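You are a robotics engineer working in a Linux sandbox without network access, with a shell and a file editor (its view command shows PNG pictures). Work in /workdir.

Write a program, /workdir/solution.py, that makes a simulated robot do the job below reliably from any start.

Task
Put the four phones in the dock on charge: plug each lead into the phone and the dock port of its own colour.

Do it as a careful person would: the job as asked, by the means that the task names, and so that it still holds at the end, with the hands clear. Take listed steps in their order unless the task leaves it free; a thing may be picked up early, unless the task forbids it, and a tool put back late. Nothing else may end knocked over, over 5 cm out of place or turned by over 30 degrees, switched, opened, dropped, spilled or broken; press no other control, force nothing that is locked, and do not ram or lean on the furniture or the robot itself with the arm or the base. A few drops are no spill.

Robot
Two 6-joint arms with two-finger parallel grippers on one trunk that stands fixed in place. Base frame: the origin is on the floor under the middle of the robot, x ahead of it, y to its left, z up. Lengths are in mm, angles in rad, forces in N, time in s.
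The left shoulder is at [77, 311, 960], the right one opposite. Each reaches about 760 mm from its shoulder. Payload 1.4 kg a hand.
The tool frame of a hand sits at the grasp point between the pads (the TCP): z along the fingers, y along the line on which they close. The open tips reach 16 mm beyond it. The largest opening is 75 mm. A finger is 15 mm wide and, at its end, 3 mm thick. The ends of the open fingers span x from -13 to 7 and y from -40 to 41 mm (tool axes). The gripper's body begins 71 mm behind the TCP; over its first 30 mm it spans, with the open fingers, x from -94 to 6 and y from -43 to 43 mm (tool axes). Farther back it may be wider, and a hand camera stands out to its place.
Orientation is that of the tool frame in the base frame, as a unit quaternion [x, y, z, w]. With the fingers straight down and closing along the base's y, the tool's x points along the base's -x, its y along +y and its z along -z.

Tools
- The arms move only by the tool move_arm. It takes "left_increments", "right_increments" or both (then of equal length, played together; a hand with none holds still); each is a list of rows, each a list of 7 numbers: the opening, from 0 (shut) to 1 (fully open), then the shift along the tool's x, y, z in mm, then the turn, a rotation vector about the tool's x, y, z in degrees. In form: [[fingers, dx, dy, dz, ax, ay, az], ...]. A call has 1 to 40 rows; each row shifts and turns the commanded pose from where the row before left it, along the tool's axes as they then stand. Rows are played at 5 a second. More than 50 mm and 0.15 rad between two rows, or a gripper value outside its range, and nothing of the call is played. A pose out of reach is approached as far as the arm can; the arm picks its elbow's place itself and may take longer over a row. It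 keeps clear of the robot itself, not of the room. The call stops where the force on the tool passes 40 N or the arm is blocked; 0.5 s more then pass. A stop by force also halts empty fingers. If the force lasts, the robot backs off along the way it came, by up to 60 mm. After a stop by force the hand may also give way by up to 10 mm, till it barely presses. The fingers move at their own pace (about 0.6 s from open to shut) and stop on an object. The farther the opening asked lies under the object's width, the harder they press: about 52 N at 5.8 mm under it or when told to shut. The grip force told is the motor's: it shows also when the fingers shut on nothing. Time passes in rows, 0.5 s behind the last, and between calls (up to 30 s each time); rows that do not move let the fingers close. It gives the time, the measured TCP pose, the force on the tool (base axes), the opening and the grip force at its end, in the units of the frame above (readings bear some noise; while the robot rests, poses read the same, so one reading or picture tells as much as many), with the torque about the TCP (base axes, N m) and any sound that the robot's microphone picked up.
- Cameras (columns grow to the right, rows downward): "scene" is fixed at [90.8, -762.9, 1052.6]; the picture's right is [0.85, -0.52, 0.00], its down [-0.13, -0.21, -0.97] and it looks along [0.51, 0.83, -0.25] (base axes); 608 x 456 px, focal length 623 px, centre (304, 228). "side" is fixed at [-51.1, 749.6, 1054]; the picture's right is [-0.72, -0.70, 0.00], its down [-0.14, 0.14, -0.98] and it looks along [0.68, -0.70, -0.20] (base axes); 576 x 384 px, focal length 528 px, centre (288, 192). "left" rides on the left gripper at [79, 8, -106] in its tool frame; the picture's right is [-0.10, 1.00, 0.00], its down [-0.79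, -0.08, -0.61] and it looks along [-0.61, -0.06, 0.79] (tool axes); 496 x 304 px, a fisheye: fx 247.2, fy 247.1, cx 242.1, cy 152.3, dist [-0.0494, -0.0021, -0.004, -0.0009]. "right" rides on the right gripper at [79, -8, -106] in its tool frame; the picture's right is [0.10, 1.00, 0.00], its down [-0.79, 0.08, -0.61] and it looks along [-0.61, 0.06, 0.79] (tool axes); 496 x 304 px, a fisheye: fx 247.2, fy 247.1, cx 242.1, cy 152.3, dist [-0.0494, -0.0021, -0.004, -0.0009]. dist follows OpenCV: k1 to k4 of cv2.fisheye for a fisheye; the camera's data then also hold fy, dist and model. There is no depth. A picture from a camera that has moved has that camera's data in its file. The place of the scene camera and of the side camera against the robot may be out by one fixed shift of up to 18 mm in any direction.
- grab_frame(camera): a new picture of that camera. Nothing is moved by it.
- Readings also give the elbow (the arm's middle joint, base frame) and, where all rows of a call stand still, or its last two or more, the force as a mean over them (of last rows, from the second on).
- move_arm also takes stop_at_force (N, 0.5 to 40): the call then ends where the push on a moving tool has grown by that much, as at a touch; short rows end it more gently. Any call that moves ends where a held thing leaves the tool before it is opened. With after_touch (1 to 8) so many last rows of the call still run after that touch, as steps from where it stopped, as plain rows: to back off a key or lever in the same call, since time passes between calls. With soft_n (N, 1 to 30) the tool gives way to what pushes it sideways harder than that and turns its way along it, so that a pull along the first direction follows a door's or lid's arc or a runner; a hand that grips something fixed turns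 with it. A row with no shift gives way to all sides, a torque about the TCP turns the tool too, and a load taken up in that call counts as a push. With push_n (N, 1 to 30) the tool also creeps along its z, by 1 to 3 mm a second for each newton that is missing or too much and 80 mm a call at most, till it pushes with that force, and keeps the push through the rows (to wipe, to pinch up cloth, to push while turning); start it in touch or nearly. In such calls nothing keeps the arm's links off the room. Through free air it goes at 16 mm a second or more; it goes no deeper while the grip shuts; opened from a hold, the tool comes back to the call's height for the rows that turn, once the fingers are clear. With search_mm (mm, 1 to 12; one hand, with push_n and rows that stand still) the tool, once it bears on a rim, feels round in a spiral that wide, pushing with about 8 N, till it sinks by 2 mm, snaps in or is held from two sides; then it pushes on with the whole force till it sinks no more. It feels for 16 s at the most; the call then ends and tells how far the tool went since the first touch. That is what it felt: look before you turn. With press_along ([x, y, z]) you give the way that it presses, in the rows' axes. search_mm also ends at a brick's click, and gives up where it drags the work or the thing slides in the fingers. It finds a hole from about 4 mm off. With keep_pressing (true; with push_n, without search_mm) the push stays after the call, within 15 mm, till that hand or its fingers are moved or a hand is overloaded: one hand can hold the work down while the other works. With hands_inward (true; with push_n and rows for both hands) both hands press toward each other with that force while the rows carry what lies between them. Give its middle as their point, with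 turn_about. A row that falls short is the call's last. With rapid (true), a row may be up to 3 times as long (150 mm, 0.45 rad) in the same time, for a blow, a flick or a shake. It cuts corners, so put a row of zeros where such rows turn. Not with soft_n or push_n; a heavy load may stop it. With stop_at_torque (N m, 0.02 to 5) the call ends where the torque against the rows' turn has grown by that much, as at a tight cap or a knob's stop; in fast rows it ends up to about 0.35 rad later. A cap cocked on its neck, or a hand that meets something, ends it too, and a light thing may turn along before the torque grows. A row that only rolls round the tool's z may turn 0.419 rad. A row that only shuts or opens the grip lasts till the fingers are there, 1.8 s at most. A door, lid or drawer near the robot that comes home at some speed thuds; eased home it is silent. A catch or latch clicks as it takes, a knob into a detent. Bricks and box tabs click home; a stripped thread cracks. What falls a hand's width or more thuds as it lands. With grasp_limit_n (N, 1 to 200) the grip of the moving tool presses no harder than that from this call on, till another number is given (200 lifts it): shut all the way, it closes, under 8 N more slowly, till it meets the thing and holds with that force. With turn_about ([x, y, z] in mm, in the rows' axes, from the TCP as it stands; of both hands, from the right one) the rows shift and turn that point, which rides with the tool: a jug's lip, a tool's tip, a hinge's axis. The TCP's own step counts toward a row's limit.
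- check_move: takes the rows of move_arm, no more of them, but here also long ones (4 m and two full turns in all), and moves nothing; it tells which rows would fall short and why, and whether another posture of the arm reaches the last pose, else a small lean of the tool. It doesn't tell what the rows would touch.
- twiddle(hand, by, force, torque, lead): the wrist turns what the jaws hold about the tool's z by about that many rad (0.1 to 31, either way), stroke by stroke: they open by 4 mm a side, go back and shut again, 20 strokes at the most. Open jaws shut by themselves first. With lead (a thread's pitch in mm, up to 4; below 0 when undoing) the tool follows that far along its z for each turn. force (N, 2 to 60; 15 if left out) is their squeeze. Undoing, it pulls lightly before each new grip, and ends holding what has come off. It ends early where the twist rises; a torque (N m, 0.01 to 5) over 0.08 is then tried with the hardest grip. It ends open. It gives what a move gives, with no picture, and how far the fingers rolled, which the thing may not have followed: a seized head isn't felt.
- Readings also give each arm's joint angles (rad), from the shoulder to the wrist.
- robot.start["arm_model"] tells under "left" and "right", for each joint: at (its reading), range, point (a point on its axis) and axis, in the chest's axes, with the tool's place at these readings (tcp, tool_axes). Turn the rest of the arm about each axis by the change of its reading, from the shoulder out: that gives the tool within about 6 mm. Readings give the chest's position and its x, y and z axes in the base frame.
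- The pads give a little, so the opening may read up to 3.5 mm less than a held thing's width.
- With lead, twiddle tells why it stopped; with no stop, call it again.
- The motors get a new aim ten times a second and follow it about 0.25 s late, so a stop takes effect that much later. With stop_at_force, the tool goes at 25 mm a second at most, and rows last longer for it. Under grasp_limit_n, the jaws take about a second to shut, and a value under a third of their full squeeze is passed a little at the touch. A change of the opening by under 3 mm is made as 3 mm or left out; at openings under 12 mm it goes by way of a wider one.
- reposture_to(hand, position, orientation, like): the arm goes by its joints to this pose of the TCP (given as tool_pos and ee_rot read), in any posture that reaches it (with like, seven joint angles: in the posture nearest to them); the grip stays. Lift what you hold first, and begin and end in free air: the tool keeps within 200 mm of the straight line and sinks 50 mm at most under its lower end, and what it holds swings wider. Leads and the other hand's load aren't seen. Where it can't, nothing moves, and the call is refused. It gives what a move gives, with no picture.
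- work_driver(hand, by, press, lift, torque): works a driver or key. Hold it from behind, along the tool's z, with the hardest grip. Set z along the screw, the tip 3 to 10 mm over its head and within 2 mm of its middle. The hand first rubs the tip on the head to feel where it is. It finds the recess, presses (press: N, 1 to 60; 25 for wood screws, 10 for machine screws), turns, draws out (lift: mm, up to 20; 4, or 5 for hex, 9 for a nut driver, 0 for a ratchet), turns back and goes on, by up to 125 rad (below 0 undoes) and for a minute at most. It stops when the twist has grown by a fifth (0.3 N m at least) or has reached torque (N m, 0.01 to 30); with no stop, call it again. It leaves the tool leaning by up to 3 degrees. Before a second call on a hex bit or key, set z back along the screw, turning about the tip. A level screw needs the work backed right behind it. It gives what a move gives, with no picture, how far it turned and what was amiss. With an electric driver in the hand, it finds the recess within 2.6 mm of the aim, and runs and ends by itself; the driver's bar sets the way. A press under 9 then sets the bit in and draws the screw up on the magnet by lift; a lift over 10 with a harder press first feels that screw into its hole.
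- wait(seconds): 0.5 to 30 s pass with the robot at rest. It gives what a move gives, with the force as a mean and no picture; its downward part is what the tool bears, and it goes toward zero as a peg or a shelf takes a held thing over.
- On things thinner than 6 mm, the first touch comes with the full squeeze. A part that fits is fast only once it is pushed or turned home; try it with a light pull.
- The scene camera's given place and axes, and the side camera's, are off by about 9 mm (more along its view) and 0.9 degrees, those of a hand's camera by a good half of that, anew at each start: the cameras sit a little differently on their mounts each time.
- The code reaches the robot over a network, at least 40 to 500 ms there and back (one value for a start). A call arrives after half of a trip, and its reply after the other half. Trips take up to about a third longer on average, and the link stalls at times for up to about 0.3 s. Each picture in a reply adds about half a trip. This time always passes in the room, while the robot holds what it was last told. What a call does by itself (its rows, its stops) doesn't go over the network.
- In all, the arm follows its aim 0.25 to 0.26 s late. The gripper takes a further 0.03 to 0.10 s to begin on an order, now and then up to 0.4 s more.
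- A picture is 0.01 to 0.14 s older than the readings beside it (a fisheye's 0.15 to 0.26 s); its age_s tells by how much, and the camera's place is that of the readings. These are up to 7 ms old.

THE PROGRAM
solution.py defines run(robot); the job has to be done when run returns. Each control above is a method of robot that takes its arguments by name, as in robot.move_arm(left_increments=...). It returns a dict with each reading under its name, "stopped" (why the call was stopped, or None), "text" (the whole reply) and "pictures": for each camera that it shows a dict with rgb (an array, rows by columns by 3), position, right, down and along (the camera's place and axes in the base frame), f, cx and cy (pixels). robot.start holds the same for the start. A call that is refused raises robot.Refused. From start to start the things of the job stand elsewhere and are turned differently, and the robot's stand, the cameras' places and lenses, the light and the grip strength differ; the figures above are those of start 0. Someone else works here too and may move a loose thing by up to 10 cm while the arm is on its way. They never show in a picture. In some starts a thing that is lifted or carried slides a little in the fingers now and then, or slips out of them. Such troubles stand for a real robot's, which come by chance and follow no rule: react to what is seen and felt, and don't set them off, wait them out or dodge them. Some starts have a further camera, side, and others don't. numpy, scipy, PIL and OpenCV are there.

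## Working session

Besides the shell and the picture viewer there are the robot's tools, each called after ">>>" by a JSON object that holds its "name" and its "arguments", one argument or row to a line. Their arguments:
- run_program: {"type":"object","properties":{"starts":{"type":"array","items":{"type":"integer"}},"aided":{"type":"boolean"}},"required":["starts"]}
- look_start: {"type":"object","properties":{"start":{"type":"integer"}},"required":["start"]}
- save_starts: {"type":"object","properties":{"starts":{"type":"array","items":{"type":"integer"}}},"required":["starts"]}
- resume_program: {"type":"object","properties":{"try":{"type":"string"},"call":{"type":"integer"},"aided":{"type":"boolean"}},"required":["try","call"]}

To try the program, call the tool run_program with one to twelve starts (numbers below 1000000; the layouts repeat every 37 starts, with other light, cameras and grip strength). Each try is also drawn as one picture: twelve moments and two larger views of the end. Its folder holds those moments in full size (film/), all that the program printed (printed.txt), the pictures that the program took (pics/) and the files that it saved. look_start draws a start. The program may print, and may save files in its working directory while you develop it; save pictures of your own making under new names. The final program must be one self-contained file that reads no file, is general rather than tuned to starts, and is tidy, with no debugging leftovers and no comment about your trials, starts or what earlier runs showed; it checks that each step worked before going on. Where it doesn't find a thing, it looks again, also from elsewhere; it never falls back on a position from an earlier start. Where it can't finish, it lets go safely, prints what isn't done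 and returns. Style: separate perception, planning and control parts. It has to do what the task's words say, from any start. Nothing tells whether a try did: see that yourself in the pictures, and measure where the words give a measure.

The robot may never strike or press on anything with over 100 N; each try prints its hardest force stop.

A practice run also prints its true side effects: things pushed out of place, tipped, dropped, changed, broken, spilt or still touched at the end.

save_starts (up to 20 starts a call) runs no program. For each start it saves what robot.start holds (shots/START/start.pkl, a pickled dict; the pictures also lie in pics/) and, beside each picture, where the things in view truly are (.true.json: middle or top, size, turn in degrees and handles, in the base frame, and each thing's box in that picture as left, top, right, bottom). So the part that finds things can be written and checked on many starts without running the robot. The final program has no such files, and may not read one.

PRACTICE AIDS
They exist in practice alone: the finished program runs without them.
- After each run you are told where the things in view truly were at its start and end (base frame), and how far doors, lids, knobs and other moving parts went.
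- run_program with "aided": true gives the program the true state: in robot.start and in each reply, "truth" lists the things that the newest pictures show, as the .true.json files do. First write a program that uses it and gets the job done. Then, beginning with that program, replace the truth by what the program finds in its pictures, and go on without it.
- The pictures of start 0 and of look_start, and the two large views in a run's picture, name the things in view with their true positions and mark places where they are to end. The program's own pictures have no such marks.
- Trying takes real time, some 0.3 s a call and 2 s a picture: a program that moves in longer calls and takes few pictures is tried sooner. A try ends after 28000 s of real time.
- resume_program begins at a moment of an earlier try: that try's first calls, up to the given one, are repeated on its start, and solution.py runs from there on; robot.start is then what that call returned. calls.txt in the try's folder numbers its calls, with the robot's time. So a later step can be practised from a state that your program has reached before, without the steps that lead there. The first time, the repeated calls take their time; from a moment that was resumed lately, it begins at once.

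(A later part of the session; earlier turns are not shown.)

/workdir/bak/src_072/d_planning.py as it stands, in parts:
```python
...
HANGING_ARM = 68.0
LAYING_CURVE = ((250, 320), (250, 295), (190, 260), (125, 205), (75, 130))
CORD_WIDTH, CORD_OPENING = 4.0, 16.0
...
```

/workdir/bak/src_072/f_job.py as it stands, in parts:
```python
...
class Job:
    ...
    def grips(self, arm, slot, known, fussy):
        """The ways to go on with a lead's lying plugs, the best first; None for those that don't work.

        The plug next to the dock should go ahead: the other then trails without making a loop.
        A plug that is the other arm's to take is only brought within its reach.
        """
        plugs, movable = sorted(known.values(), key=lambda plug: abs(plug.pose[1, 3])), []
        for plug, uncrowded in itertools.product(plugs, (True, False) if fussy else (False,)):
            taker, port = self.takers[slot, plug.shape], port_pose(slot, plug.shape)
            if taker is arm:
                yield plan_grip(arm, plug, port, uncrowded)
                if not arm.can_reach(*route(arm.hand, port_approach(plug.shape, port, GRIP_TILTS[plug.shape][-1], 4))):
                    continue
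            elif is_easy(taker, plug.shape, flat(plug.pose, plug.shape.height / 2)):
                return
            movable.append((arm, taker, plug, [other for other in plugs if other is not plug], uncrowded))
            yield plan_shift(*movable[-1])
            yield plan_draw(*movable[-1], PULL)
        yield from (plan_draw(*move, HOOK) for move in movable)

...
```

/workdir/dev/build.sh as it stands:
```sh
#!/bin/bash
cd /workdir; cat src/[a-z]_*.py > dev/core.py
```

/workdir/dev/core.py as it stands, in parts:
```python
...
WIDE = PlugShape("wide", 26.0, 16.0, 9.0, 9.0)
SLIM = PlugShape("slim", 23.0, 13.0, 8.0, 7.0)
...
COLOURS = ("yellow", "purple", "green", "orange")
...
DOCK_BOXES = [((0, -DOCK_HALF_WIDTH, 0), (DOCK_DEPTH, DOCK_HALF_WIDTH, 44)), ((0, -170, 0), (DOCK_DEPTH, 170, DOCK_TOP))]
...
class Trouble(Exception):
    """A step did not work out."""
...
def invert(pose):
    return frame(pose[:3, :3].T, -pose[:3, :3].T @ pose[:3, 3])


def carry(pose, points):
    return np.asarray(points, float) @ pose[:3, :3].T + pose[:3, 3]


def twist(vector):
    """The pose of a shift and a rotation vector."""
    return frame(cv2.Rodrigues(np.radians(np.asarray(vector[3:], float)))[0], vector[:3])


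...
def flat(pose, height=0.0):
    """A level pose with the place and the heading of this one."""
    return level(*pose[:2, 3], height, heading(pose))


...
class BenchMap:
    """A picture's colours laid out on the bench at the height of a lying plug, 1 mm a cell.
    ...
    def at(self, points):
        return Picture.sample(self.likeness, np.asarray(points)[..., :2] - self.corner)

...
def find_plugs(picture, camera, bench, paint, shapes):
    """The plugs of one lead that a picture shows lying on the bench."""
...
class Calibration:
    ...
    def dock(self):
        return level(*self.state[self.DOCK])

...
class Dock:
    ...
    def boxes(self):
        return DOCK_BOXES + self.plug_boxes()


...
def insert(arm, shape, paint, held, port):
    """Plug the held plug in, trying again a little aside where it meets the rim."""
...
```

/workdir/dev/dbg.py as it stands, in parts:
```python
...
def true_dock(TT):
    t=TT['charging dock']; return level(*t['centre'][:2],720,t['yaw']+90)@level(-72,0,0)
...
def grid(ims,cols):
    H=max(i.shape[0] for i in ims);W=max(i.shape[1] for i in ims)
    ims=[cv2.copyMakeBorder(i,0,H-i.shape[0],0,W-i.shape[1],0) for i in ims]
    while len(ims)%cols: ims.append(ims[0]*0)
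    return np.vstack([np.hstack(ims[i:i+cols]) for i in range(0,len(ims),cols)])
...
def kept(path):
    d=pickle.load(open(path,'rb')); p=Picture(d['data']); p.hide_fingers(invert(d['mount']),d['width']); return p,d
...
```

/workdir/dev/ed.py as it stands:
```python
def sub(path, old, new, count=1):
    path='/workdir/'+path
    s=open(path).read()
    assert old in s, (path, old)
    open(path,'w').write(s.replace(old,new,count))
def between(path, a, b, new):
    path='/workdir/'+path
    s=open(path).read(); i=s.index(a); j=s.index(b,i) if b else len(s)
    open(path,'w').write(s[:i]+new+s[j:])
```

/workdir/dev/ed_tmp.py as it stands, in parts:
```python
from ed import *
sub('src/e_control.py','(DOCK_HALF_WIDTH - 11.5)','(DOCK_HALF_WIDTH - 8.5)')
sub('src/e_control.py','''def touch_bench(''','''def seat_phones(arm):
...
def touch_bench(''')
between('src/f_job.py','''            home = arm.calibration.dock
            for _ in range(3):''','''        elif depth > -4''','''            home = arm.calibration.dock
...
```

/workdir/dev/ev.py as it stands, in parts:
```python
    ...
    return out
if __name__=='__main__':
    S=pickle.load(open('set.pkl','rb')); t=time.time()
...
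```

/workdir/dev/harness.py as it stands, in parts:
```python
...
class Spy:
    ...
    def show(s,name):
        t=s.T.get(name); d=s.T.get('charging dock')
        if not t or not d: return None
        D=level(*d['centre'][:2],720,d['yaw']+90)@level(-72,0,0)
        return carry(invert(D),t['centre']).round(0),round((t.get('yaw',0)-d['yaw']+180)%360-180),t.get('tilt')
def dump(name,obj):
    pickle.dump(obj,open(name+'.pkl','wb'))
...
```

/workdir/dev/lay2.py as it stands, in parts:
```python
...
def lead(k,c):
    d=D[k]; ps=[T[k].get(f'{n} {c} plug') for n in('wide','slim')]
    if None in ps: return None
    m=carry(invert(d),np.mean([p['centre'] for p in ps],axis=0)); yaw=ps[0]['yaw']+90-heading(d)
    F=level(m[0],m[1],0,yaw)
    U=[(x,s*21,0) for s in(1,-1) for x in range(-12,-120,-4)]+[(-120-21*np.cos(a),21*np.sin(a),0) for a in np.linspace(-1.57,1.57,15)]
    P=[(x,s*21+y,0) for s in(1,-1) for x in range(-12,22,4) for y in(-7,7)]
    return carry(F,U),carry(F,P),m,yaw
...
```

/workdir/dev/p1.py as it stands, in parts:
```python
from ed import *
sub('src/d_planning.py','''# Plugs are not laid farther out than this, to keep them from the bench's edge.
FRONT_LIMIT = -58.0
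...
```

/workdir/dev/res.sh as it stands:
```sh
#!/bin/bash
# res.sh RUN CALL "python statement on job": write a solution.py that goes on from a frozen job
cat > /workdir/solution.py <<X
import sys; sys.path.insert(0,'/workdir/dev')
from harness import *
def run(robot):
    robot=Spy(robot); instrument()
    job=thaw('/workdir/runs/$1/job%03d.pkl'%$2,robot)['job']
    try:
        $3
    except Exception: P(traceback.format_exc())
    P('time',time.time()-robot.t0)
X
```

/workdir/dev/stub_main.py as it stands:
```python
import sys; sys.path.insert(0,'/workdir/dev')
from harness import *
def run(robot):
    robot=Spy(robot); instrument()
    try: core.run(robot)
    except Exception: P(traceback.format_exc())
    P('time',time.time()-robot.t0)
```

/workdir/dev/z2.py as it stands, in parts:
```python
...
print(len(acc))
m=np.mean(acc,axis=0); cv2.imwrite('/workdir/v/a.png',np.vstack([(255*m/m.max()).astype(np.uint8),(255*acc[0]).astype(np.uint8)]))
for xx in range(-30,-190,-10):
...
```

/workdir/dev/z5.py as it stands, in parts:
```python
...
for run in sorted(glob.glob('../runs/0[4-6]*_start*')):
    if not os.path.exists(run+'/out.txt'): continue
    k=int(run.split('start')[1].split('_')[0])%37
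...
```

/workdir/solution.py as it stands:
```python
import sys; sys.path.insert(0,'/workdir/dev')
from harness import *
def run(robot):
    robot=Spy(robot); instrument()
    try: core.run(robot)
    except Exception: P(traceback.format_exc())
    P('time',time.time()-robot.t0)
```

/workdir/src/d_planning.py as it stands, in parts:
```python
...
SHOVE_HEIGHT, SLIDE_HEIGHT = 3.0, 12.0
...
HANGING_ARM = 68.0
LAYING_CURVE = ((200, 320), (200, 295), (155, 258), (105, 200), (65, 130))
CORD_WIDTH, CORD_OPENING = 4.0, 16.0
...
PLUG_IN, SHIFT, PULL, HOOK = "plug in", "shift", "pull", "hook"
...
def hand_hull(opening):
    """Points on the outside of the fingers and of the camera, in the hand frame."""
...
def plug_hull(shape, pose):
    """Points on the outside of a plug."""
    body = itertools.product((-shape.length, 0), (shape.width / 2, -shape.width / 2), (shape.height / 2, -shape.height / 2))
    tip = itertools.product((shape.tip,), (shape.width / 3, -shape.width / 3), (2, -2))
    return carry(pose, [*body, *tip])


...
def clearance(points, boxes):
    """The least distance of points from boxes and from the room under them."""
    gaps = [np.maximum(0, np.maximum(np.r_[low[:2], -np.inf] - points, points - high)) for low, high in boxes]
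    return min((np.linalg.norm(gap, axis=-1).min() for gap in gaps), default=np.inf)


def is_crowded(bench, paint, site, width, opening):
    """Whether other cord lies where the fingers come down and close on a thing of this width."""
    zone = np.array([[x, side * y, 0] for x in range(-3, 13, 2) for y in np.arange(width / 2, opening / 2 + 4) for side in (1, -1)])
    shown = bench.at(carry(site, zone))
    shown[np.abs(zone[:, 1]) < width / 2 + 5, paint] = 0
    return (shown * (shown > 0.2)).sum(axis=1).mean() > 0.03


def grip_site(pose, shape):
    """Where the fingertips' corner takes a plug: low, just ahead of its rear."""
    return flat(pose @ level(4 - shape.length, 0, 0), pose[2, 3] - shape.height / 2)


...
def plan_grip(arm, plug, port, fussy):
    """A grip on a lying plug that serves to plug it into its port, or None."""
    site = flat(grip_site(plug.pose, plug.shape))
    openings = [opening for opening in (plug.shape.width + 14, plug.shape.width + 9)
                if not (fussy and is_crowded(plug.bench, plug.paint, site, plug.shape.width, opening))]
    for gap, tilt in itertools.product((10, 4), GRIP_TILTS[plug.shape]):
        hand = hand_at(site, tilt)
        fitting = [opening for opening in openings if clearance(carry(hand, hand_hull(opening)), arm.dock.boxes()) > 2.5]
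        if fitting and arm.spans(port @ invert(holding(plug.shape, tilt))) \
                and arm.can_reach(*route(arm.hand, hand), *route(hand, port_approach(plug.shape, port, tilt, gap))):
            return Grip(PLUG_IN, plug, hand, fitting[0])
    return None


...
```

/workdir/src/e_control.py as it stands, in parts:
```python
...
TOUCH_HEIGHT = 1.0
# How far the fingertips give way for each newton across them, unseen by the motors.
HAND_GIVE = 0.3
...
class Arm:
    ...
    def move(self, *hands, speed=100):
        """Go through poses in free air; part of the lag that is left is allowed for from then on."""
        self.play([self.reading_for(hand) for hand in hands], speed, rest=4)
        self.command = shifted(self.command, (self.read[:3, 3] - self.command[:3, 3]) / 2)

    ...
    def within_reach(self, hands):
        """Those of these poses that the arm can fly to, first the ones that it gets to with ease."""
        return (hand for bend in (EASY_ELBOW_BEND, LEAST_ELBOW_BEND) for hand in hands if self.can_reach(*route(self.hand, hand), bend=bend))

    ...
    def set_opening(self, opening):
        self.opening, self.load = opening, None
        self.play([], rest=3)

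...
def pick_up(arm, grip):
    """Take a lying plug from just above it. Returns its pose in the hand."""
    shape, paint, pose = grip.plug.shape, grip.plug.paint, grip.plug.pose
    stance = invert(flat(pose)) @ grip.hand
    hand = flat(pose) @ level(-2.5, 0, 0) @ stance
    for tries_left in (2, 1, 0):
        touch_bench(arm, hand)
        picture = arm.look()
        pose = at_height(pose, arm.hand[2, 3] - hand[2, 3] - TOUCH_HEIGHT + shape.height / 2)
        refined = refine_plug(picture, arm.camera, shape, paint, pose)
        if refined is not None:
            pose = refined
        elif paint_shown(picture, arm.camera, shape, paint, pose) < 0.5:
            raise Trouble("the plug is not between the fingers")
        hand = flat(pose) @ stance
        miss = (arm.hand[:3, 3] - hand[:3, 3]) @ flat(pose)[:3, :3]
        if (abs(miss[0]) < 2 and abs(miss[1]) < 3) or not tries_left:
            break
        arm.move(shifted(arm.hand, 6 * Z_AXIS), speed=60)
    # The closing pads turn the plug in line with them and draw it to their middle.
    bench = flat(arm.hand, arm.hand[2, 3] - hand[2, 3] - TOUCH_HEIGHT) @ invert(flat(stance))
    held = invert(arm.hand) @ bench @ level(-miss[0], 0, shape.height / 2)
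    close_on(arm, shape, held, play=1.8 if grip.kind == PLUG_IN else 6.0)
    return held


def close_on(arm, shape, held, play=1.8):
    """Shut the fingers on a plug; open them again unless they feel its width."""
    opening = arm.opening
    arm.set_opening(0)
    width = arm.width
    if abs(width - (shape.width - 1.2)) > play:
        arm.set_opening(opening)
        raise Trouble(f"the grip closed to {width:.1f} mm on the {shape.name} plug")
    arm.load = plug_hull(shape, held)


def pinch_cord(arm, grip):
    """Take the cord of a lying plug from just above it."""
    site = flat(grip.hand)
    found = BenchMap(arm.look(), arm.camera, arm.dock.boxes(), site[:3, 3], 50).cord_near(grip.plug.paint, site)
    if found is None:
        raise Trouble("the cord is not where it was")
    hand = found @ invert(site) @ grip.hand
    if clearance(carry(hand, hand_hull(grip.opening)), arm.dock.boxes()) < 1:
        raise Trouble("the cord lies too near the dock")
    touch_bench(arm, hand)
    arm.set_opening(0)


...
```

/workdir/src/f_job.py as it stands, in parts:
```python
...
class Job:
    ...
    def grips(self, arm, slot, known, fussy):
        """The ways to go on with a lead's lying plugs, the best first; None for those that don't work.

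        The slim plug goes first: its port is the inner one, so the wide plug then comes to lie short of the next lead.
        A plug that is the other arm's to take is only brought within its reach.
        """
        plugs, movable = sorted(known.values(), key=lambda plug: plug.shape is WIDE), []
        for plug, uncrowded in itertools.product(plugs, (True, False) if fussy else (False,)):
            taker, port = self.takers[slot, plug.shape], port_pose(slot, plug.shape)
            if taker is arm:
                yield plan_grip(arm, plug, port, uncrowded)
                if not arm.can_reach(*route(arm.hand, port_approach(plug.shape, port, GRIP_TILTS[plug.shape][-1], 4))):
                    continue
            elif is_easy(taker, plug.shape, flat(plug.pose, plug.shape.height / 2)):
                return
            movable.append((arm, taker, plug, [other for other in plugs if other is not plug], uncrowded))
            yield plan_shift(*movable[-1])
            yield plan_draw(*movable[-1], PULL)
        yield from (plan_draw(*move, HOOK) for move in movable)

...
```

```bash
cd /workdir/dev; cat > ks.py <<'X'
"""ks.py out cols scale RUN:call[,call..] ...: sheet of kept pictures by call number (crop with @x0,y0,x1,y1 at the end)"""
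from dbg import *
out,cols,k=sys.argv[1],int(sys.argv[2]),float(sys.argv[3]); crop=(0,0,496,304); ims=[]
args=sys.argv[4:]
if args[-1][0]=='@': crop=tuple(map(int,args.pop()[1:].split(',')))
for a in args:
    run,calls=a.split(':')
    for c in calls.split(','):
        for f in glob.glob(f'../runs/{run}/%03d_*t.pkl'%int(c)):
            rgb=pickle.load(open(f,'rb'))['data']['rgb'][crop[1]:crop[3],crop[0]:crop[2]]
            im=cv2.resize((255*(rgb/255)**.75).astype(np.uint8),None,fx=k,fy=k,interpolation=cv2.INTER_CUBIC)[...,::-1].copy()
            cv2.putText(im,f"{run.split('start')[1]}:{c}",(3,14),0,.5,(0,0,255),2); ims.append(im)
cv2.imwrite('/workdir/v/'+out,grid(ims,cols))
X
python3 ks.py a.png 4 1.6 073_start168:132,135,144,155,164,196 073_start150:295,298,306,318 073_start152:150,153 @100,20,400,260; ls ../runs/073_start152/*.pkl | sed 's/.*\///' | awk -F_ '$1>=130 && $1<=200' | tr '\n' ' '
```

```text
132_left.pkl 135_left.pkl 143_left.pkl 151_left.pkl 158_left.pkl 165_right.pkl 169_left.pkl 191_left.pkl 196_left.pkl 199_left.pkl 
```

View /workdir/v/a.png

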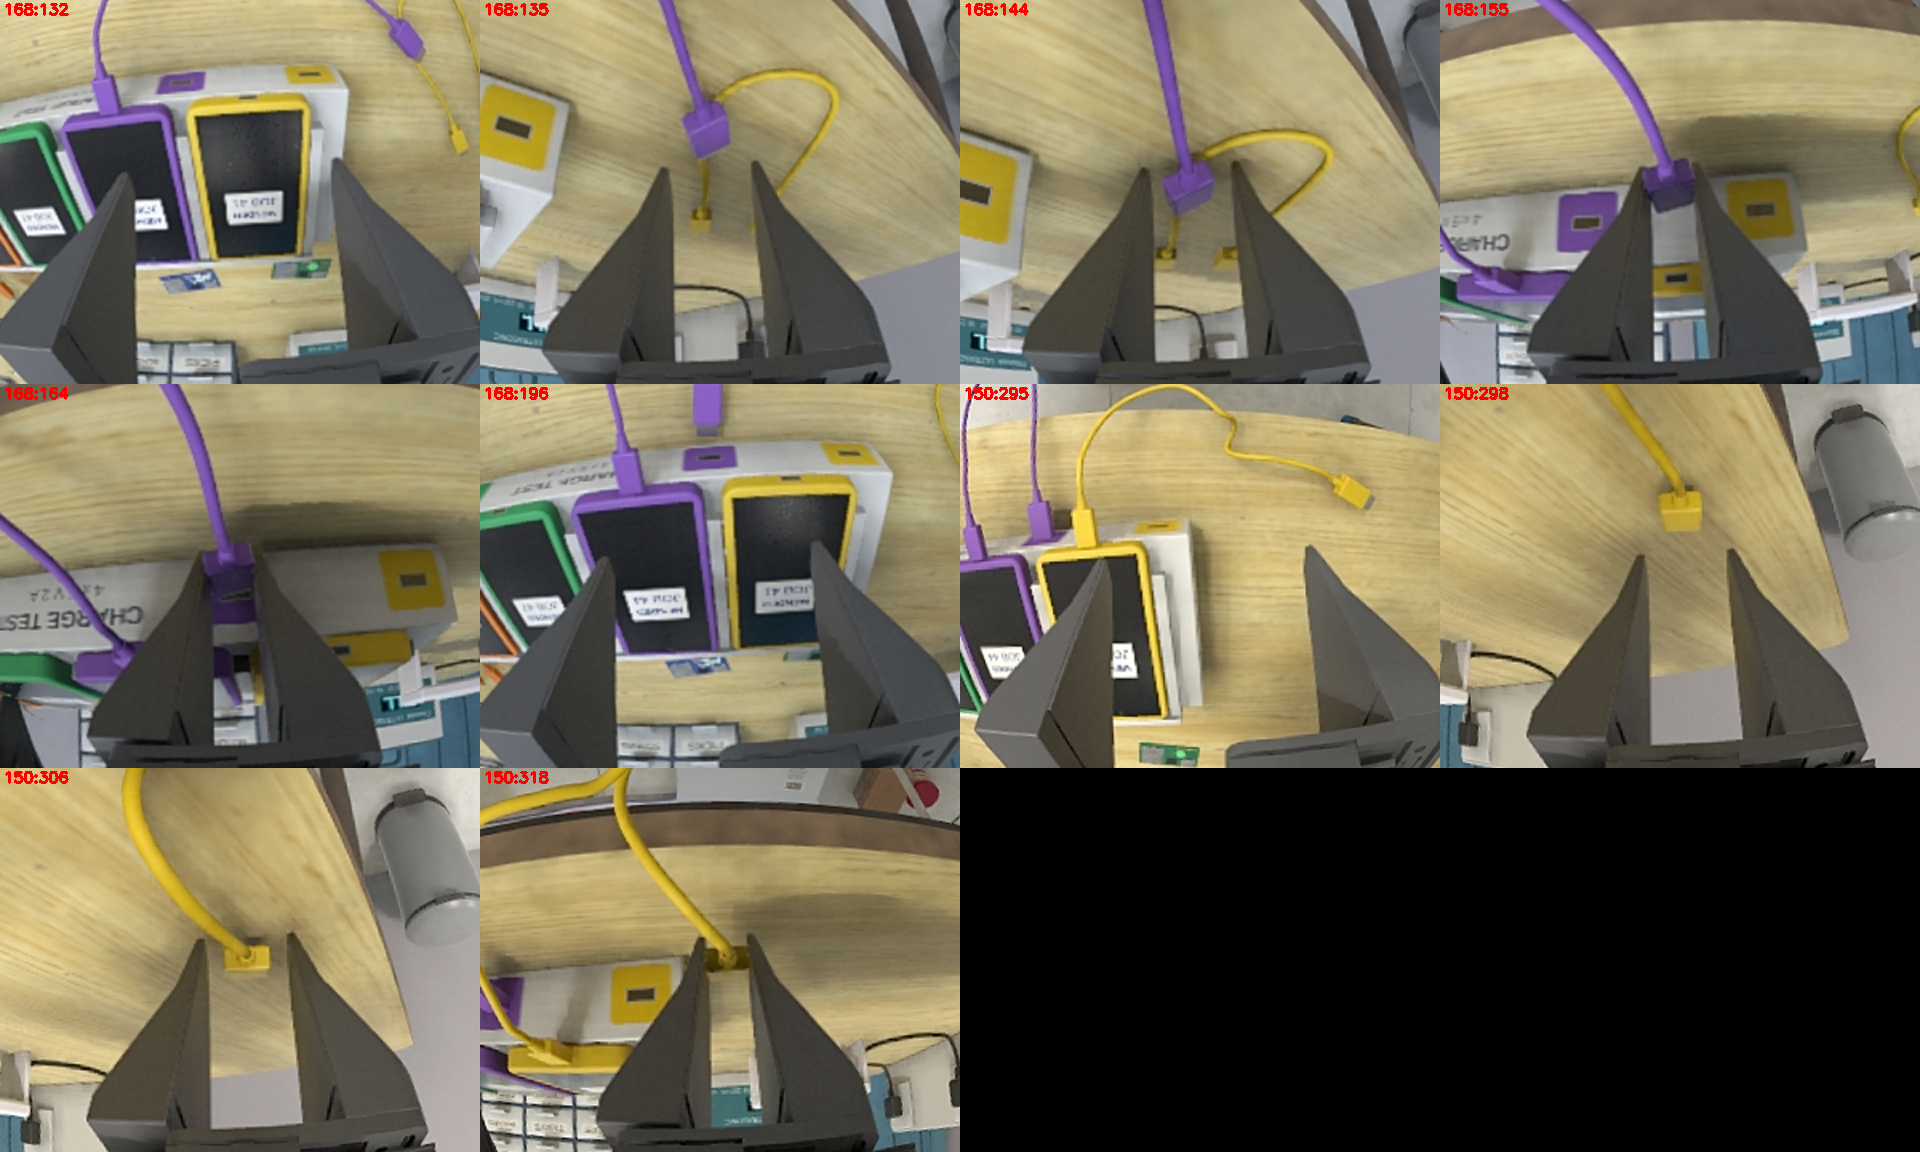

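```bash
cd /workdir; cat > /tmp/e.py <<'X'
import sys; sys.path.insert(0,'/workdir/dev')
from ed import *
sub('src/d_planning.py','LAYING_CURVE = ((200, 320), (200, 295), (155, 258), (105, 200), (65, 130))','LAYING_CURVE = ((250, 320), (250, 295), (190, 260), (125, 205), (75, 130))')
sub('src/f_job.py','''        The slim plug goes first: its port is the inner one, so the wide plug then comes to lie short of the next lead.
''','''        The plug next to the dock should go first: the cord keeps its bend, and so it lies down without a loop.
''')
sub('src/f_job.py','key=lambda plug: plug.shape is WIDE), []','key=lambda plug: abs(plug.pose[1, 3])), []')
X
python3 /tmp/e.py && bash dev/build.sh; cd dev; cat > r1.py <<'X'
from dbg import *
import re,os
from multiprocessing import Pool
def ring(plug,m=6):
    sh=plug.shape
    pts=np.array([[x,y,0] for x in np.arange(-sh.length-m,sh.tip+m+.1) for y in np.arange(-sh.width/2-m,sh.width/2+m+.1)])
    shown=np.delete(plug.bench.at(carry(plug.pose,pts)),plug.paint,axis=1)
    return (shown*(shown>0.2)).sum()
def one(run):
    out=[]
    L=open(run+'/out.txt').read().split('\n')
    for i,l in enumerate(L):
        if not re.match(r'\s+\d+ grip \[',l): continue
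        prev=[m for m in (re.match(r'\s+(\d+) plugs (\w+)',x) for x in L[:i]) if m][-1]
        g=[float(v) for v in re.search(r'\[(.*)\]',l)[1].split()]
        fs=glob.glob(run+'/%03d_*t.pkl'%int(prev[1]))
        if not fs: continue
        p,d=kept(fs[0]); cam=d['hand']@d['mount']
        b=BenchMap(p,cam,DOCK_BOXES,np.array(g[:3]),110)
        ps=find_plugs(p,cam,b,COLOURS.index(prev[2]),(WIDE,SLIM))
        ps=[q for q in ps if np.linalg.norm(q.pose[:2,3]-g[:2])<30]
        if not ps: continue
        q=max(ps,key=lambda q:q.quality)
        T=[(np.linalg.norm(carry(invert(true_dock(d['truth'])),t['centre'])[:2]-g[:2]),t) for n,t in d['truth'].items() if prev[2]+' plug' in n]
        t=min(T,key=lambda a:a[0])[1]
        nxt=next((x for x in L[i:] if 'picked' in x or 'TROUBLE' in x),'')
        out.append((round(float(ring(q))),round(float(ring(q,3))),os.path.basename(run),int(prev[1]),prev[2],q.shape.name,t['centre'][2],t.get('tilt'),bool(is_crowded(b,q.paint,flat(grip_site(q.pose,q.shape)),q.shape.width,q.shape.width+9)),nxt[:34]))
    return out
if __name__=='__main__':
    R=sum(Pool(4).map(one,sorted(glob.glob('../runs/068*')+glob.glob('../runs/070*')+glob.glob('../runs/073*'))),[])
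    pickle.dump(R,open('/tmp/r1.pkl','wb'))
    print(len(R))
    for r in sorted(R):
        if r[0]>2 or r[6]>725.5: print(*r)
X
nproc; timeout 560 python3 r1.py
```

```text
2
327
0 0 070_start120 607 green slim 726.0 80 False 617 picked slim w 11.8 [ 0.9 -1.1 
0 0 070_start126 2297 yellow wide 727.0 84 False 2309 picked wide w 14.9 [ 1.5 -1.1
0 0 070_start126 2392 yellow wide 727.0 90 False 2403 picked wide w 14.9 [-0.8 -1. 
0 0 070_start126 3005 yellow slim 728.0 77 False 3025 picked slim w 11.8 [ 1.  -0.9
0 0 070_start126 3110 yellow slim 729.0 78 False 3124 TROUBLE in close_on the grip 
0 0 070_start126 3113 yellow slim 729.0 78 False 3124 TROUBLE in close_on the grip 
0 0 070_start126 3180 yellow slim 729.0 78 False 3203 picked slim w 13.4 [ 1.3 -1. 
0 0 070_start126 3187 yellow slim 729.0 78 False 3203 picked slim w 13.4 [ 1.3 -1. 
0 0 070_start126 3248 yellow slim 729.0 78 False 3276 TROUBLE in close_on the grip 
0 0 070_start126 3341 yellow slim 729.0 78 False 3363 TROUBLE in close_on the grip 
0 0 070_start126 3428 yellow slim 729.0 78 False 3454 picked slim w 13.7 [ 0.8 -1.1
0 0 070_start126 3501 yellow slim 729.0 78 False 3521 TROUBLE in touch_bench the le
0 0 070_start126 3593 yellow slim 729.0 78 False 3615 TROUBLE in close_on the grip 
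0 0 070_start126 3680 yellow slim 729.0 78 False 3708 picked slim w 13.7 [ 0.9 -0.9
0 0 073_start150 295 yellow wide 728.0 74 False 307 picked wide w 15.0 [ 1.3 -1.2 
0 0 073_start150 427 yellow wide 729.0 86 False 456 TROUBLE in close_on the grip c
0 0 073_start150 468 yellow wide 729.0 87 False 495 TROUBLE in close_on the grip c
0 0 073_start150 510 yellow wide 729.0 87 False 532 TROUBLE in close_on the grip c
0 0 073_start150 579 yellow slim 729.0 87 False 655 picked slim w 11.8 [ 1.6 -0.9 
0 0 073_start150 877 yellow wide 729.0 87 False 898 TROUBLE in close_on the grip c
0 0 073_start151 805 orange slim 726.0 85 False 816 picked slim w 11.8 [ 0.5 -1.1 
0 0 073_start152 760 green wide 726.0 82 False 786 picked wide w 14.9 [-0.3 -1.  
0 0 073_start158 653 orange wide 730.0 98 False 684 picked wide w 15.1 [ 1.5 -0.9 
0 0 073_start159 880 orange wide 727.0 81 True 892 picked wide w 15.0 [ 1.7 -0.9 
0 0 073_start159 1082 orange slim 728.0 90 True 1105 TROUBLE in close_on the grip 
0 0 073_start159 1117 orange slim 728.0 90 True 1130 picked wide w 14.7 [ 1.9 -1.2
3 0 073_start161 266 yellow wide 724.0 90 False 278 picked wide w 14.9 [-0.7 -1.  
3 1 073_start161 205 yellow slim 724.0 90 False 220 picked slim w 11.9 [ 0.1 -1.  
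5 0 068_start121 388 green slim 725.0 87 False 416 picked slim w 11.8 [ 2.2 -1.1 
8 8 073_start151 949 orange wide 726.0 90 False 1086 picked wide w 14.8 [-1.6 -1. 
18 4 068_start122 456 green slim 725.0 87 True 481 TROUBLE in close_on the grip c
19 1 073_start158 391 green wide 724.0 90 False 406 picked wide w 14.8 [ 0.9 -1.2 
27 2 070_start124 152 purple wide 725.0 93 False 170 picked wide w 14.8 [ 0.2 -1.  
29 9 073_start168 132 purple wide 730.0 81 False 145 picked wide w 16.1 [ 0.5 -1.4 
31 18 073_start161 76 purple slim 724.0 90 True 91 picked slim w 11.9 [ 1.2 -1.   
37 4 070_start124 125 purple wide 728.0 78 True 140 TROUBLE in pick_up the plug is
39 27 073_start161 147 purple wide 724.0 90 True 163 picked wide w 14.9 [-0.  -1.2 
42 11 070_start126 394 purple wide 738.0 47 False 413 TROUBLE in pick_up the plug is
46 13 070_start126 369 purple wide 738.0 47 False 379 TROUBLE in pick_up the plug is
47 24 073_start161 69 purple slim 724.0 90 True 91 picked slim w 11.9 [ 1.2 -1.   
48 21 070_start125 718 green wide 726.0 93 False 736 picked wide w 14.9 [-0.8 -1.  
48 26 073_start152 132 purple wide 729.0 90 False 159 picked wide w 15.8 [-5.2 -1.  
63 16 070_start131 146 purple wide 725.0 88 True 163 picked wide w 15.1 [-0.5 -1.2 
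70 10 068_start122 493 green slim 725.0 86 True 519 picked slim w 11.8 [-0.2 -1.1 
75 37 073_start167 404 green wide 724.0 90 False 416 picked wide w 14.8 [-1.  -1.  
86 27 068_start114 413 green slim 728.0 80 False 434 picked slim w 11.8 [-0.9 -1.1 
137 39 068_start115 131 purple wide 725.0 88 True 148 picked wide w 15.0 [ 0.9 -1.3 
166 75 070_start126 2178 yellow wide 725.0 86 False 2192 picked wide w 14.6 [ 1.7 -1.1
261 135 070_start120 454 green slim 730.0 80 False 478 picked slim w 13.5 [-4.5 -1.1 
```

```bash
cd /workdir; cat runs/0[5-7]*/out.txt | grep -E "^[0-9]+ picked" | awk '{print $3,$5}' | sort -k1,1 -k2,2n | uniq -c | awk '{printf "%s:%s(%s) ",$2,$3,$1}'; echo; grep -H "TROUBLE" runs/0[5-7]*/out.txt | sed -E 's/.*TROUBLE in //; s/[0-9.]+ mm/N mm/' | sort | uniq -c | sort -rn; ls -d runs/0[5-7]* | wc -l; grep -H "left the tool" runs/0[4-7]*/out.txt | cut -c1-120; grep -H -E "closed to [678]\." runs/0[4-7]*/out.txt | cut -d: -f1 | uniq -c
```

```text
slim:11.5(2) slim:11.6(5) slim:11.7(84) slim:11.8(129) slim:11.9(41) slim:12.0(15) slim:12.1(1) slim:12.2(4) slim:12.3(1) slim:12.9(1) slim:13.4(2) slim:13.5(1) slim:13.7(2) wide:14.6(20) wide:14.7(80) wide:14.8(133) wide:14.9(39) wide:15.0(16) wide:15.1(31) wide:15.2(3) wide:15.5(1) wide:15.6(2) wide:15.7(1) wide:15.8(1) wide:16.1(1) wide:16.3(1) wide:17.0(1) wide:17.1(1) 
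     16 close_on the grip closed to N mm on the wide plug
     14 sight_dock the dock is not where it was
      7 insert the plug would not go in
      5 pick_up the plug is not between the fingers
      5 lift_dock the dock's corner is out of reach
      5 close_on the grip closed to N mm on the slim plug
      3 recover the left arm was held up
      3 lift_dock the fingers missed the dock's wall
      3 examine_plug the plug does not show between the fingers
      3 advance the left arm was held up
      2 touch_bench the fingers did not meet the bench
      2 hold_dock the other hand cannot reach the dock to hold it
      2 examine_plug the plug has tipped in the fingers
      1 touch_bench the right arm was held up
      1 touch_bench the left arm was held up
      1 recover the right arm was held up
      1 put_down the left arm was held up
      1 push_dock there is no room to push the dock
      1 push_dock the left arm was held up
      1 plan_carry there is no way to the port
      1 locate_dock the right camera did not find the dock
      1 line_up the left arm was held up
      1 lift_dock the right arm was held up
      1 close_on the left arm was held up
      1 advance the right arm was held up
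      1 advance the dock is not where it was
101
runs/070_start125/out.txt:   !! 92 stopped in row 4 (right hand): the held thing left the tool; the commanded pose is no
      4 runs/041_start59/out.txt
      9 runs/073_start150/out.txt
```

```bash
cd /workdir; cat > /tmp/e.py <<'X'
import sys; sys.path.insert(0,'/workdir/dev')
from ed import *
sub('src/d_planning.py','''def grip_site(pose, shape):''','''def touches_other_lead(plug):
    """Whether another lead shows close around a plug, which may then lie askew on that cord."""
    _, length, width, _, tip = plug.shape
    around = list(itertools.product(np.arange(-length - 6, tip + 7), np.arange(-width / 2 - 6, width / 2 + 7), [0]))
    shown = np.delete(plug.bench.at(carry(plug.pose, around)), plug.paint, axis=1)
    return shown[shown > 0.2].sum() > 15


def grip_site(pose, shape):''')
sub('src/d_planning.py','''    site = flat(grip_site(plug.pose, plug.shape))
    openings =''','''    if fussy and touches_other_lead(plug):
        return None
    site = flat(grip_site(plug.pose, plug.shape))
    openings =''')
between('src/e_control.py','def close_on(','def pinch_cord','''def roll_over(arm):
    """Lift a held plug that stood on its edge and roll it, so that it falls flat once it is let go."""
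    hand, foot = arm.hand, flat(arm.hand, arm.hand[2, 3])
    poses = [foot @ twist([0, 0, SLIDE_HEIGHT, roll, 0, 0]) @ invert(foot) @ hand for roll in (55, -55)]
    pose = next(arm.within_reach([pose for pose in poses if clearance(carry(pose, hand_hull(30)), arm.dock.boxes()) > 1]), None)
    if pose is not None:
        arm.move(pose)


def close_on(arm, shape, held, play=0.9):
    """Shut the fingers on a plug; open them again unless they feel its width."""
    opening = arm.opening
    arm.set_opening(0)
    width = arm.width + PAD_GIVE
    on_edge = abs(width - shape.height) < 0.9
    if on_edge:
        roll_over(arm)
    if on_edge or abs(width - shape.width) > play:
        arm.set_opening(opening)
        raise Trouble(f"the {shape.name} plug measured {width:.1f} mm between the fingers")
    arm.load = plug_hull(shape, held)


''')
sub('src/e_control.py','play=1.8 if grip.kind == PLUG_IN else 6.0','play=0.9 if grip.kind == PLUG_IN else 6.0')
sub('src/e_control.py','''# How far the fingertips give way for each''','''# How much less than its width the opening reads on a plug.
PAD_GIVE = 1.2
# How far the fingertips give way for each''')
X
python3 /tmp/e.py && bash dev/build.sh; ls runs/073_start150/job*; grep -n "frozen" runs/073_start150/out.txt | sed -n 6,12p; bash dev/res.sh 073_start150 424 "job.connect(0)"; sed -n 415,432p runs/073_start150/calls.txt
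```

```text
runs/073_start150/job042.pkl
runs/073_start150/job075.pkl
runs/073_start150/job097.pkl
runs/073_start150/job1000.pkl
runs/073_start150/job1051.pkl
runs/073_start150/job1085.pkl
runs/073_start150/job1118.pkl
runs/073_start150/job1128.pkl
runs/073_start150/job159.pkl
runs/073_start150/job226.pkl
runs/073_start150/job292.pkl
runs/073_start150/job424.pkl
runs/073_start150/job465.pkl
runs/073_start150/job504.pkl
runs/073_start150/job541.pkl
runs/073_start150/job576.pkl
runs/073_start150/job587.pkl
runs/073_start150/job624.pkl
runs/073_start150/job701.pkl
runs/073_start150/job763.pkl
runs/073_start150/job828.pkl
runs/073_start150/job869.pkl
runs/073_start150/job907.pkl
runs/073_start150/job953.pkl
runs/073_start150/job990.pkl
67:frozen job226 at call 226
68:frozen job226 at call 226
89:frozen job292 at call 292
143:frozen job424 at call 424
152:frozen job465 at call 465
161:frozen job504 at call 504
171:frozen job541 at call 541
415 587.1 s move_arm
416 587.2 s check_move
417 591.0 s move_arm
418 591.1 s grab_frame
419 591.8 s check_move
420 593.8 s move_arm
421 593.9 s grab_frame
422 594.3 s check_move
423 596.3 s move_arm
424 596.5 s grab_frame
425 596.9 s check_move
426 598.8 s move_arm
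427 598.9 s grab_frame
428 600.7 s check_move
429 605.1 s move_arm
430 605.2 s grab_frame
431 605.8 s check_move
432 608.2 s move_arm
```

>>> {"name": "resume_program", "arguments": {
  "try": "073_start150",
  "call": 424,
  "aided": true
}}

```text
start 150: the program ran to its end; ended at 802 s after 151 calls; force stops 0; side effects: none; picture: runs/074_start150/film.png
truly, at the start (base frame, mm): yellow lead middle [398.0, 293.0, 722.0]; wide yellow plug middle [489.0, 299.0, 725.0], turned -99.0 degrees; slim yellow plug middle [476.0, 253.0, 724.0], turned -103.0 degrees; purple lead middle [513.0, 277.0, 722.0]; wide purple plug middle [598.0, 259.0, 724.0], turned -115.0 degrees; slim purple plug middle [582.0, 221.0, 724.0], turned -116.0 degrees; green lead middle [400.0, -300.0, 722.0]; wide green plug middle [486.0, -284.0, 724.0], turned -93.0 degrees; slim green plug middle [484.0, -326.0, 724.0], turned -93.0 degrees; orange lead middle [514.0, -338.0, 722.0]; wide orange plug middle [595.0, -315.0, 724.0], turned -127.0 degrees; slim orange plug middle [570.0, -348.0, 724.0], turned -127.0 degrees; ultraviolet curing lamp plug middle [690.0, 508.0, 805.0], turned 0.0 degrees
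truly, at the end (base frame, mm): yellow lead middle [347.0, 111.0, 739.0]; wide yellow plug middle [415.0, 129.0, 729.0], turned 9.0 degrees; slim yellow plug middle [429.0, 90.0, 771.0], turned -86.0 degrees; purple lead middle [354.0, 17.0, 733.0]; wide purple plug middle [432.0, 49.0, 742.0], turned -86.0 degrees; slim purple plug middle [435.0, 8.0, 771.0], turned -86.0 degrees; green lead middle [400.0, -300.0, 722.0]; wide green plug middle [486.0, -284.0, 724.0], turned -93.0 degrees; slim green plug middle [484.0, -326.0, 724.0], turned -93.0 degrees; orange lead middle [514.0, -338.0, 722.0]; wide orange plug middle [595.0, -315.0, 724.0], turned -127.0 degrees; slim orange plug middle [570.0, -348.0, 724.0], turned -127.0 degrees; yellow phone middle [511.0, 95.0, 771.0], turned -86.0 degrees; purple phone middle [517.0, 14.0, 771.0], turned -86.0 degrees; orange phone middle [527.0, -150.0, 771.0], turned -86.0 degrees; charging dock middle [522.0, -27.0, 748.0], turned -86.0 degrees
truly, parts that move: curing lamp key slides from 0 (shut) to 2 (open) mm: -0 at the start, -0 to -0 on the way, -0 at the end
Setback: the wide plug measured 9.3 mm between the fingers.
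Setback: the wide plug measured 9.3 mm between the fingers.
Setback: the wide plug measured 9.2 mm between the fingers.
Setback: the wide plug measured 9.1 mm between the fingers.
```

```bash
cd /workdir; cat > dev/show.sh <<'X'
#!/bin/bash
# show.sh RUN [from] [to] [exclude regex]
grep -vE "${4:-look|frozen|check|tip|sound|heard}" /workdir/runs/$1/out.txt | awk -v a=${2:-0} -v b=${3:-99999} '{if ($1+0>0) n=$1+0; if (n>=a && n<=b) print}' | sed -E "s/array\(//g; s/\. +/ /g; s/\.,/,/g; s/\.\]/]/g; s/ +/ /g; s/\[ /[/g; s/'//g; s/\]\)/]/g" | cut -c1-${W:-190}
X
bash dev/show.sh 074_start150 0 9999 "frozen|tip"; cd dev; python3 ks.py a.png 4 1 074_start150:$(ls ../runs/074_start150/*t.pkl | sed 's/.*\///; s/_.*//' | head -12 | tr '\n' ',' | sed 's/,$//')
```

```text
== connect 0 t 0
424 takers llllrrrr
 427 plugs yellow [(wide, [-13, 173, 5, 15], 0.61, 277)]
 428 grip [-34 168 0 15 -30 -0] 25.0
 430 plugs yellow []
 436 touch [-36.2 167.9 1.5 15.3 -29.9 0.1] aim [-36.8 166.9] [-1 -0.4 6.5]
 444 touch [-42.7 167.7 1.6 11.4 -30.1 0.1] aim [-42 167.5] [-3.2 1.2 5.5]
 451 touch [-38.6 162.2 1.4 11.9 -29.8 0.6] aim [-39 161.3] [-3.7 1.5 6.1]
456 TROUBLE in close_on the wide plug measured 9.3 mm between the fingers
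-- recover
 468 plugs yellow [(wide, [-12, 160, 4, -10], 0.42, 281)]
 469 grip [-34 164 0 -10 -30 -0] 30.0
 471 plugs yellow []
 477 touch [-35.9 164.7 0.8 -9.8 -30.1 -0.2] aim [-36.2 164.2] [-0.9 -0.8 6 ]
482 TROUBLE in close_on the wide plug measured 9.3 mm between the fingers
-- recover
 494 plugs yellow [(wide, [-9, 169, 5, 3], 0.54, 279)]
 494 plan grip wide None
 498 plan shift wide [-31 167 2 8 -30 -10] 25.0 [-31 192 2 8 -30 -10]
 500 plugs yellow []
 506 touch [-32.9 167.1 3.8 8.2 -29.9 -10.4] aim [-33.2 167.3] [-0.2 0.4 3.7]
 514 touch [-36 168.5 3.5 0.8 -30 -10.3] aim [-35.9 168.8] [-3.2 2.4 6.1]
 519 touch [-34.9 161.2 3.4 7.6 -29.3 -10.1] aim [-33.8 160.8] [-0.7 1.3 7.2]
524 TROUBLE in close_on the wide plug measured 9.2 mm between the fingers
-- recover
 536 plugs yellow [(wide, [-11, 170, 5, 9], 0.63, 279)]
 536 plan grip wide None
 540 plan shift wide [-32 166 2 14 -30 -10] 25.0 [-32 186 2 14 -30 -10]
 542 plugs yellow []
 546 touch [-34.2 165.7 3.3 14.2 -29.9 -10.4] aim [-34.8 165.9] [-2.3 1.5 7.6]
 553 touch [-36.9 160.4 3.9 12.5 -29.5 -9.9] aim [-37.6 160.2] [0.5 -1.1 2.2]
556 TROUBLE in close_on the wide plug measured 9.1 mm between the fingers
-- recover
 568 plugs yellow [(wide, [-11, 166, 5, 4], 0.74, 280)]
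 568 plan grip wide None
 572 plan shift wide [-33 165 2 10 -30 -10] 25.0 [-33 190 2 10 -30 -10]
 575 plan pull wide None
 575 plan hook wide None
 575 plan comb None
time 101.13355159759521
```

View /workdir/v/a.png

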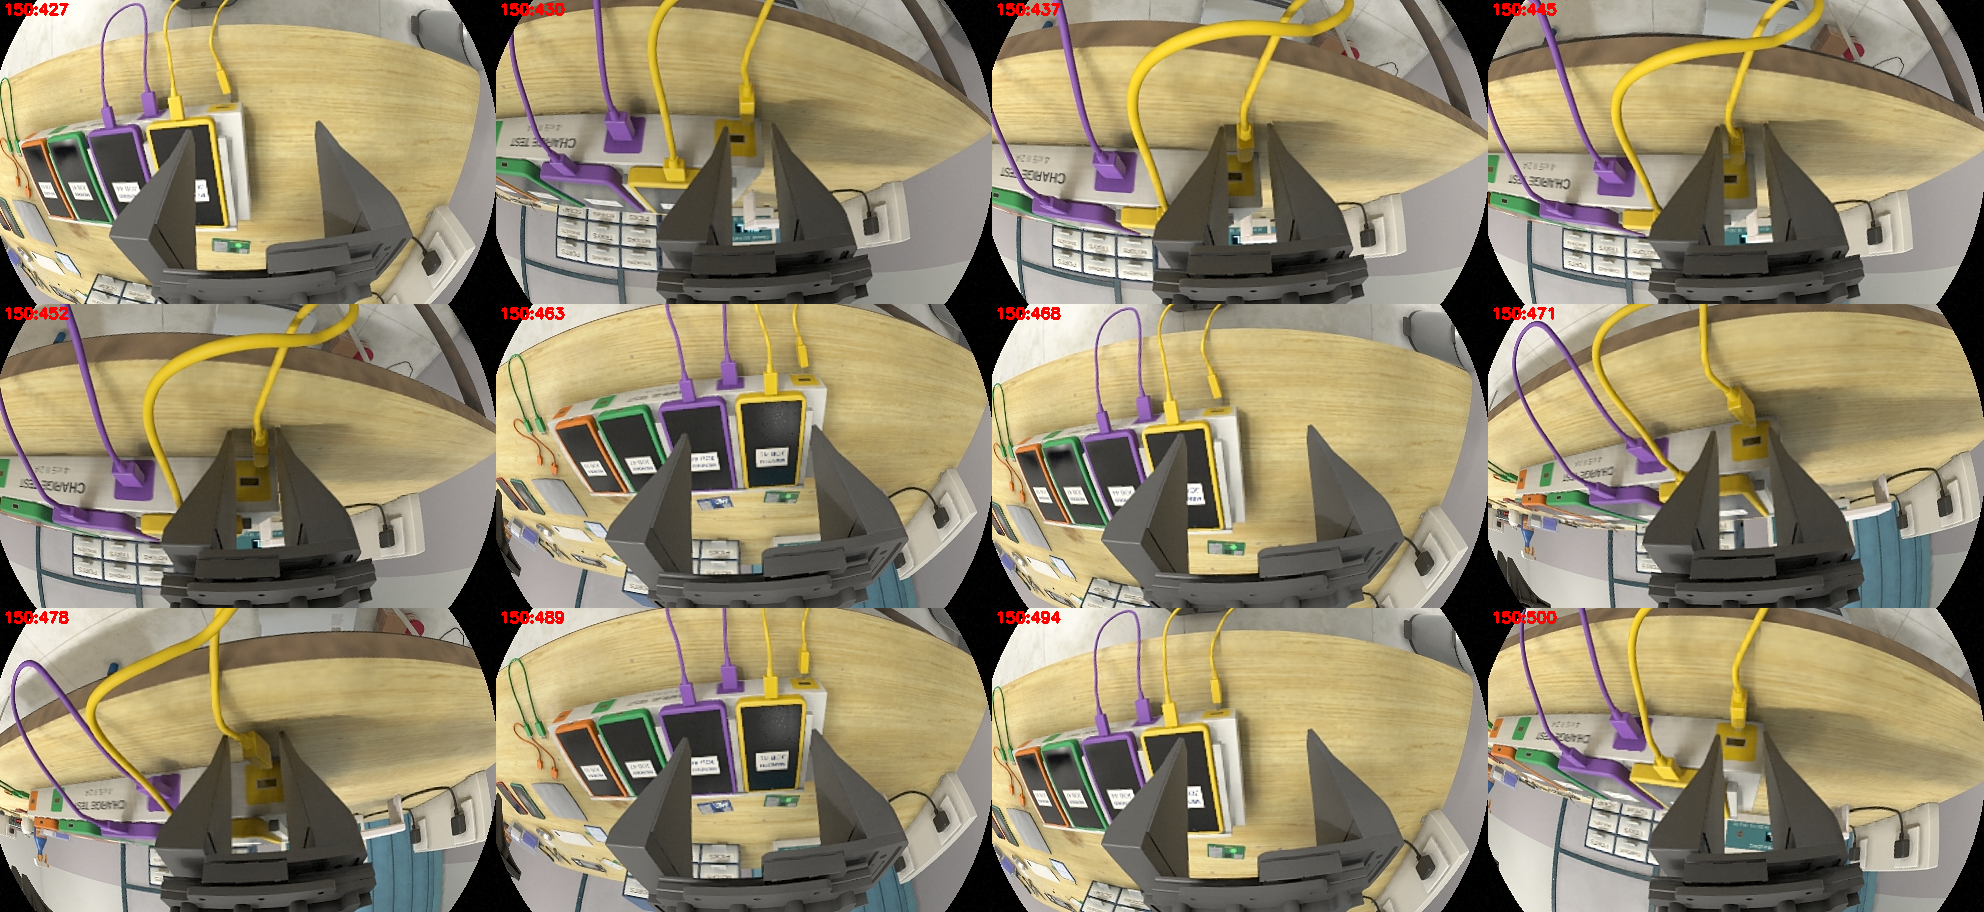

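```bash
cd /workdir; sed -i 's/for roll in (55, -55)/for roll in (-55, 55)/' src/e_control.py; bash dev/build.sh
```

```text
(no output)
```

>>> {"name": "resume_program", "arguments": {
  "try": "073_start150",
  "call": 424,
  "aided": true
}}

```text
start 150: the program ran to its end; ended at 752 s after 124 calls; force stops 0; side effects: none; picture: runs/075_start150/film.png
truly, at the start (base frame, mm): yellow lead middle [398.0, 293.0, 722.0]; wide yellow plug middle [489.0, 299.0, 725.0], turned -99.0 degrees; slim yellow plug middle [476.0, 253.0, 724.0], turned -103.0 degrees; purple lead middle [513.0, 277.0, 722.0]; wide purple plug middle [598.0, 259.0, 724.0], turned -115.0 degrees; slim purple plug middle [582.0, 221.0, 724.0], turned -116.0 degrees; green lead middle [400.0, -300.0, 722.0]; wide green plug middle [486.0, -284.0, 724.0], turned -93.0 degrees; slim green plug middle [484.0, -326.0, 724.0], turned -93.0 degrees; orange lead middle [514.0, -338.0, 722.0]; wide orange plug middle [595.0, -315.0, 724.0], turned -127.0 degrees; slim orange plug middle [570.0, -348.0, 724.0], turned -127.0 degrees; ultraviolet curing lamp plug middle [690.0, 508.0, 805.0], turned 0.0 degrees
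truly, at the end (base frame, mm): yellow lead middle [347.0, 108.0, 739.0]; wide yellow plug middle [414.0, 124.0, 729.0], turned 9.0 degrees; slim yellow plug middle [429.0, 90.0, 771.0], turned -86.0 degrees; purple lead middle [354.0, 17.0, 733.0]; wide purple plug middle [432.0, 49.0, 742.0], turned -86.0 degrees; slim purple plug middle [435.0, 8.0, 771.0], turned -86.0 degrees; green lead middle [400.0, -300.0, 722.0]; wide green plug middle [486.0, -284.0, 724.0], turned -93.0 degrees; slim green plug middle [484.0, -326.0, 724.0], turned -93.0 degrees; orange lead middle [514.0, -338.0, 722.0]; wide orange plug middle [595.0, -315.0, 724.0], turned -127.0 degrees; slim orange plug middle [570.0, -348.0, 724.0], turned -127.0 degrees; yellow phone middle [511.0, 95.0, 771.0], turned -86.0 degrees; purple phone middle [517.0, 14.0, 771.0], turned -86.0 degrees; orange phone middle [527.0, -150.0, 771.0], turned -86.0 degrees; charging dock middle [522.0, -27.0, 748.0], turned -86.0 degrees
Setback: the wide plug measured 9.3 mm between the fingers.
Setback: the wide plug measured 9.2 mm between the fingers.
Setback: the wide plug measured 9.2 mm between the fingers.
```

```bash
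cd /workdir; cat > /tmp/e.py <<'X'
import sys; sys.path.insert(0,'/workdir/dev')
from ed import *
between('src/e_control.py','def roll_over(','def pinch_cord','''def close_on(arm, shape, held, play=0.9):
    """Shut the fingers on a plug; open them again unless they feel its width."""
    opening = arm.opening
    arm.set_opening(0)
    width = arm.width + PAD_GIVE
    if abs(width - shape.width) > play:
        arm.set_opening(opening)
        raise Trouble(f"the {shape.name} plug measured {width:.1f} mm between the fingers")
    arm.load = plug_hull(shape, held)


''')
X
python3 /tmp/e.py && bash dev/build.sh; cp dev/stub_main.py solution.py; rm -rf runs/0[0-4]*/pics runs/0[0-4]*/film
```

```text
(no output)
```

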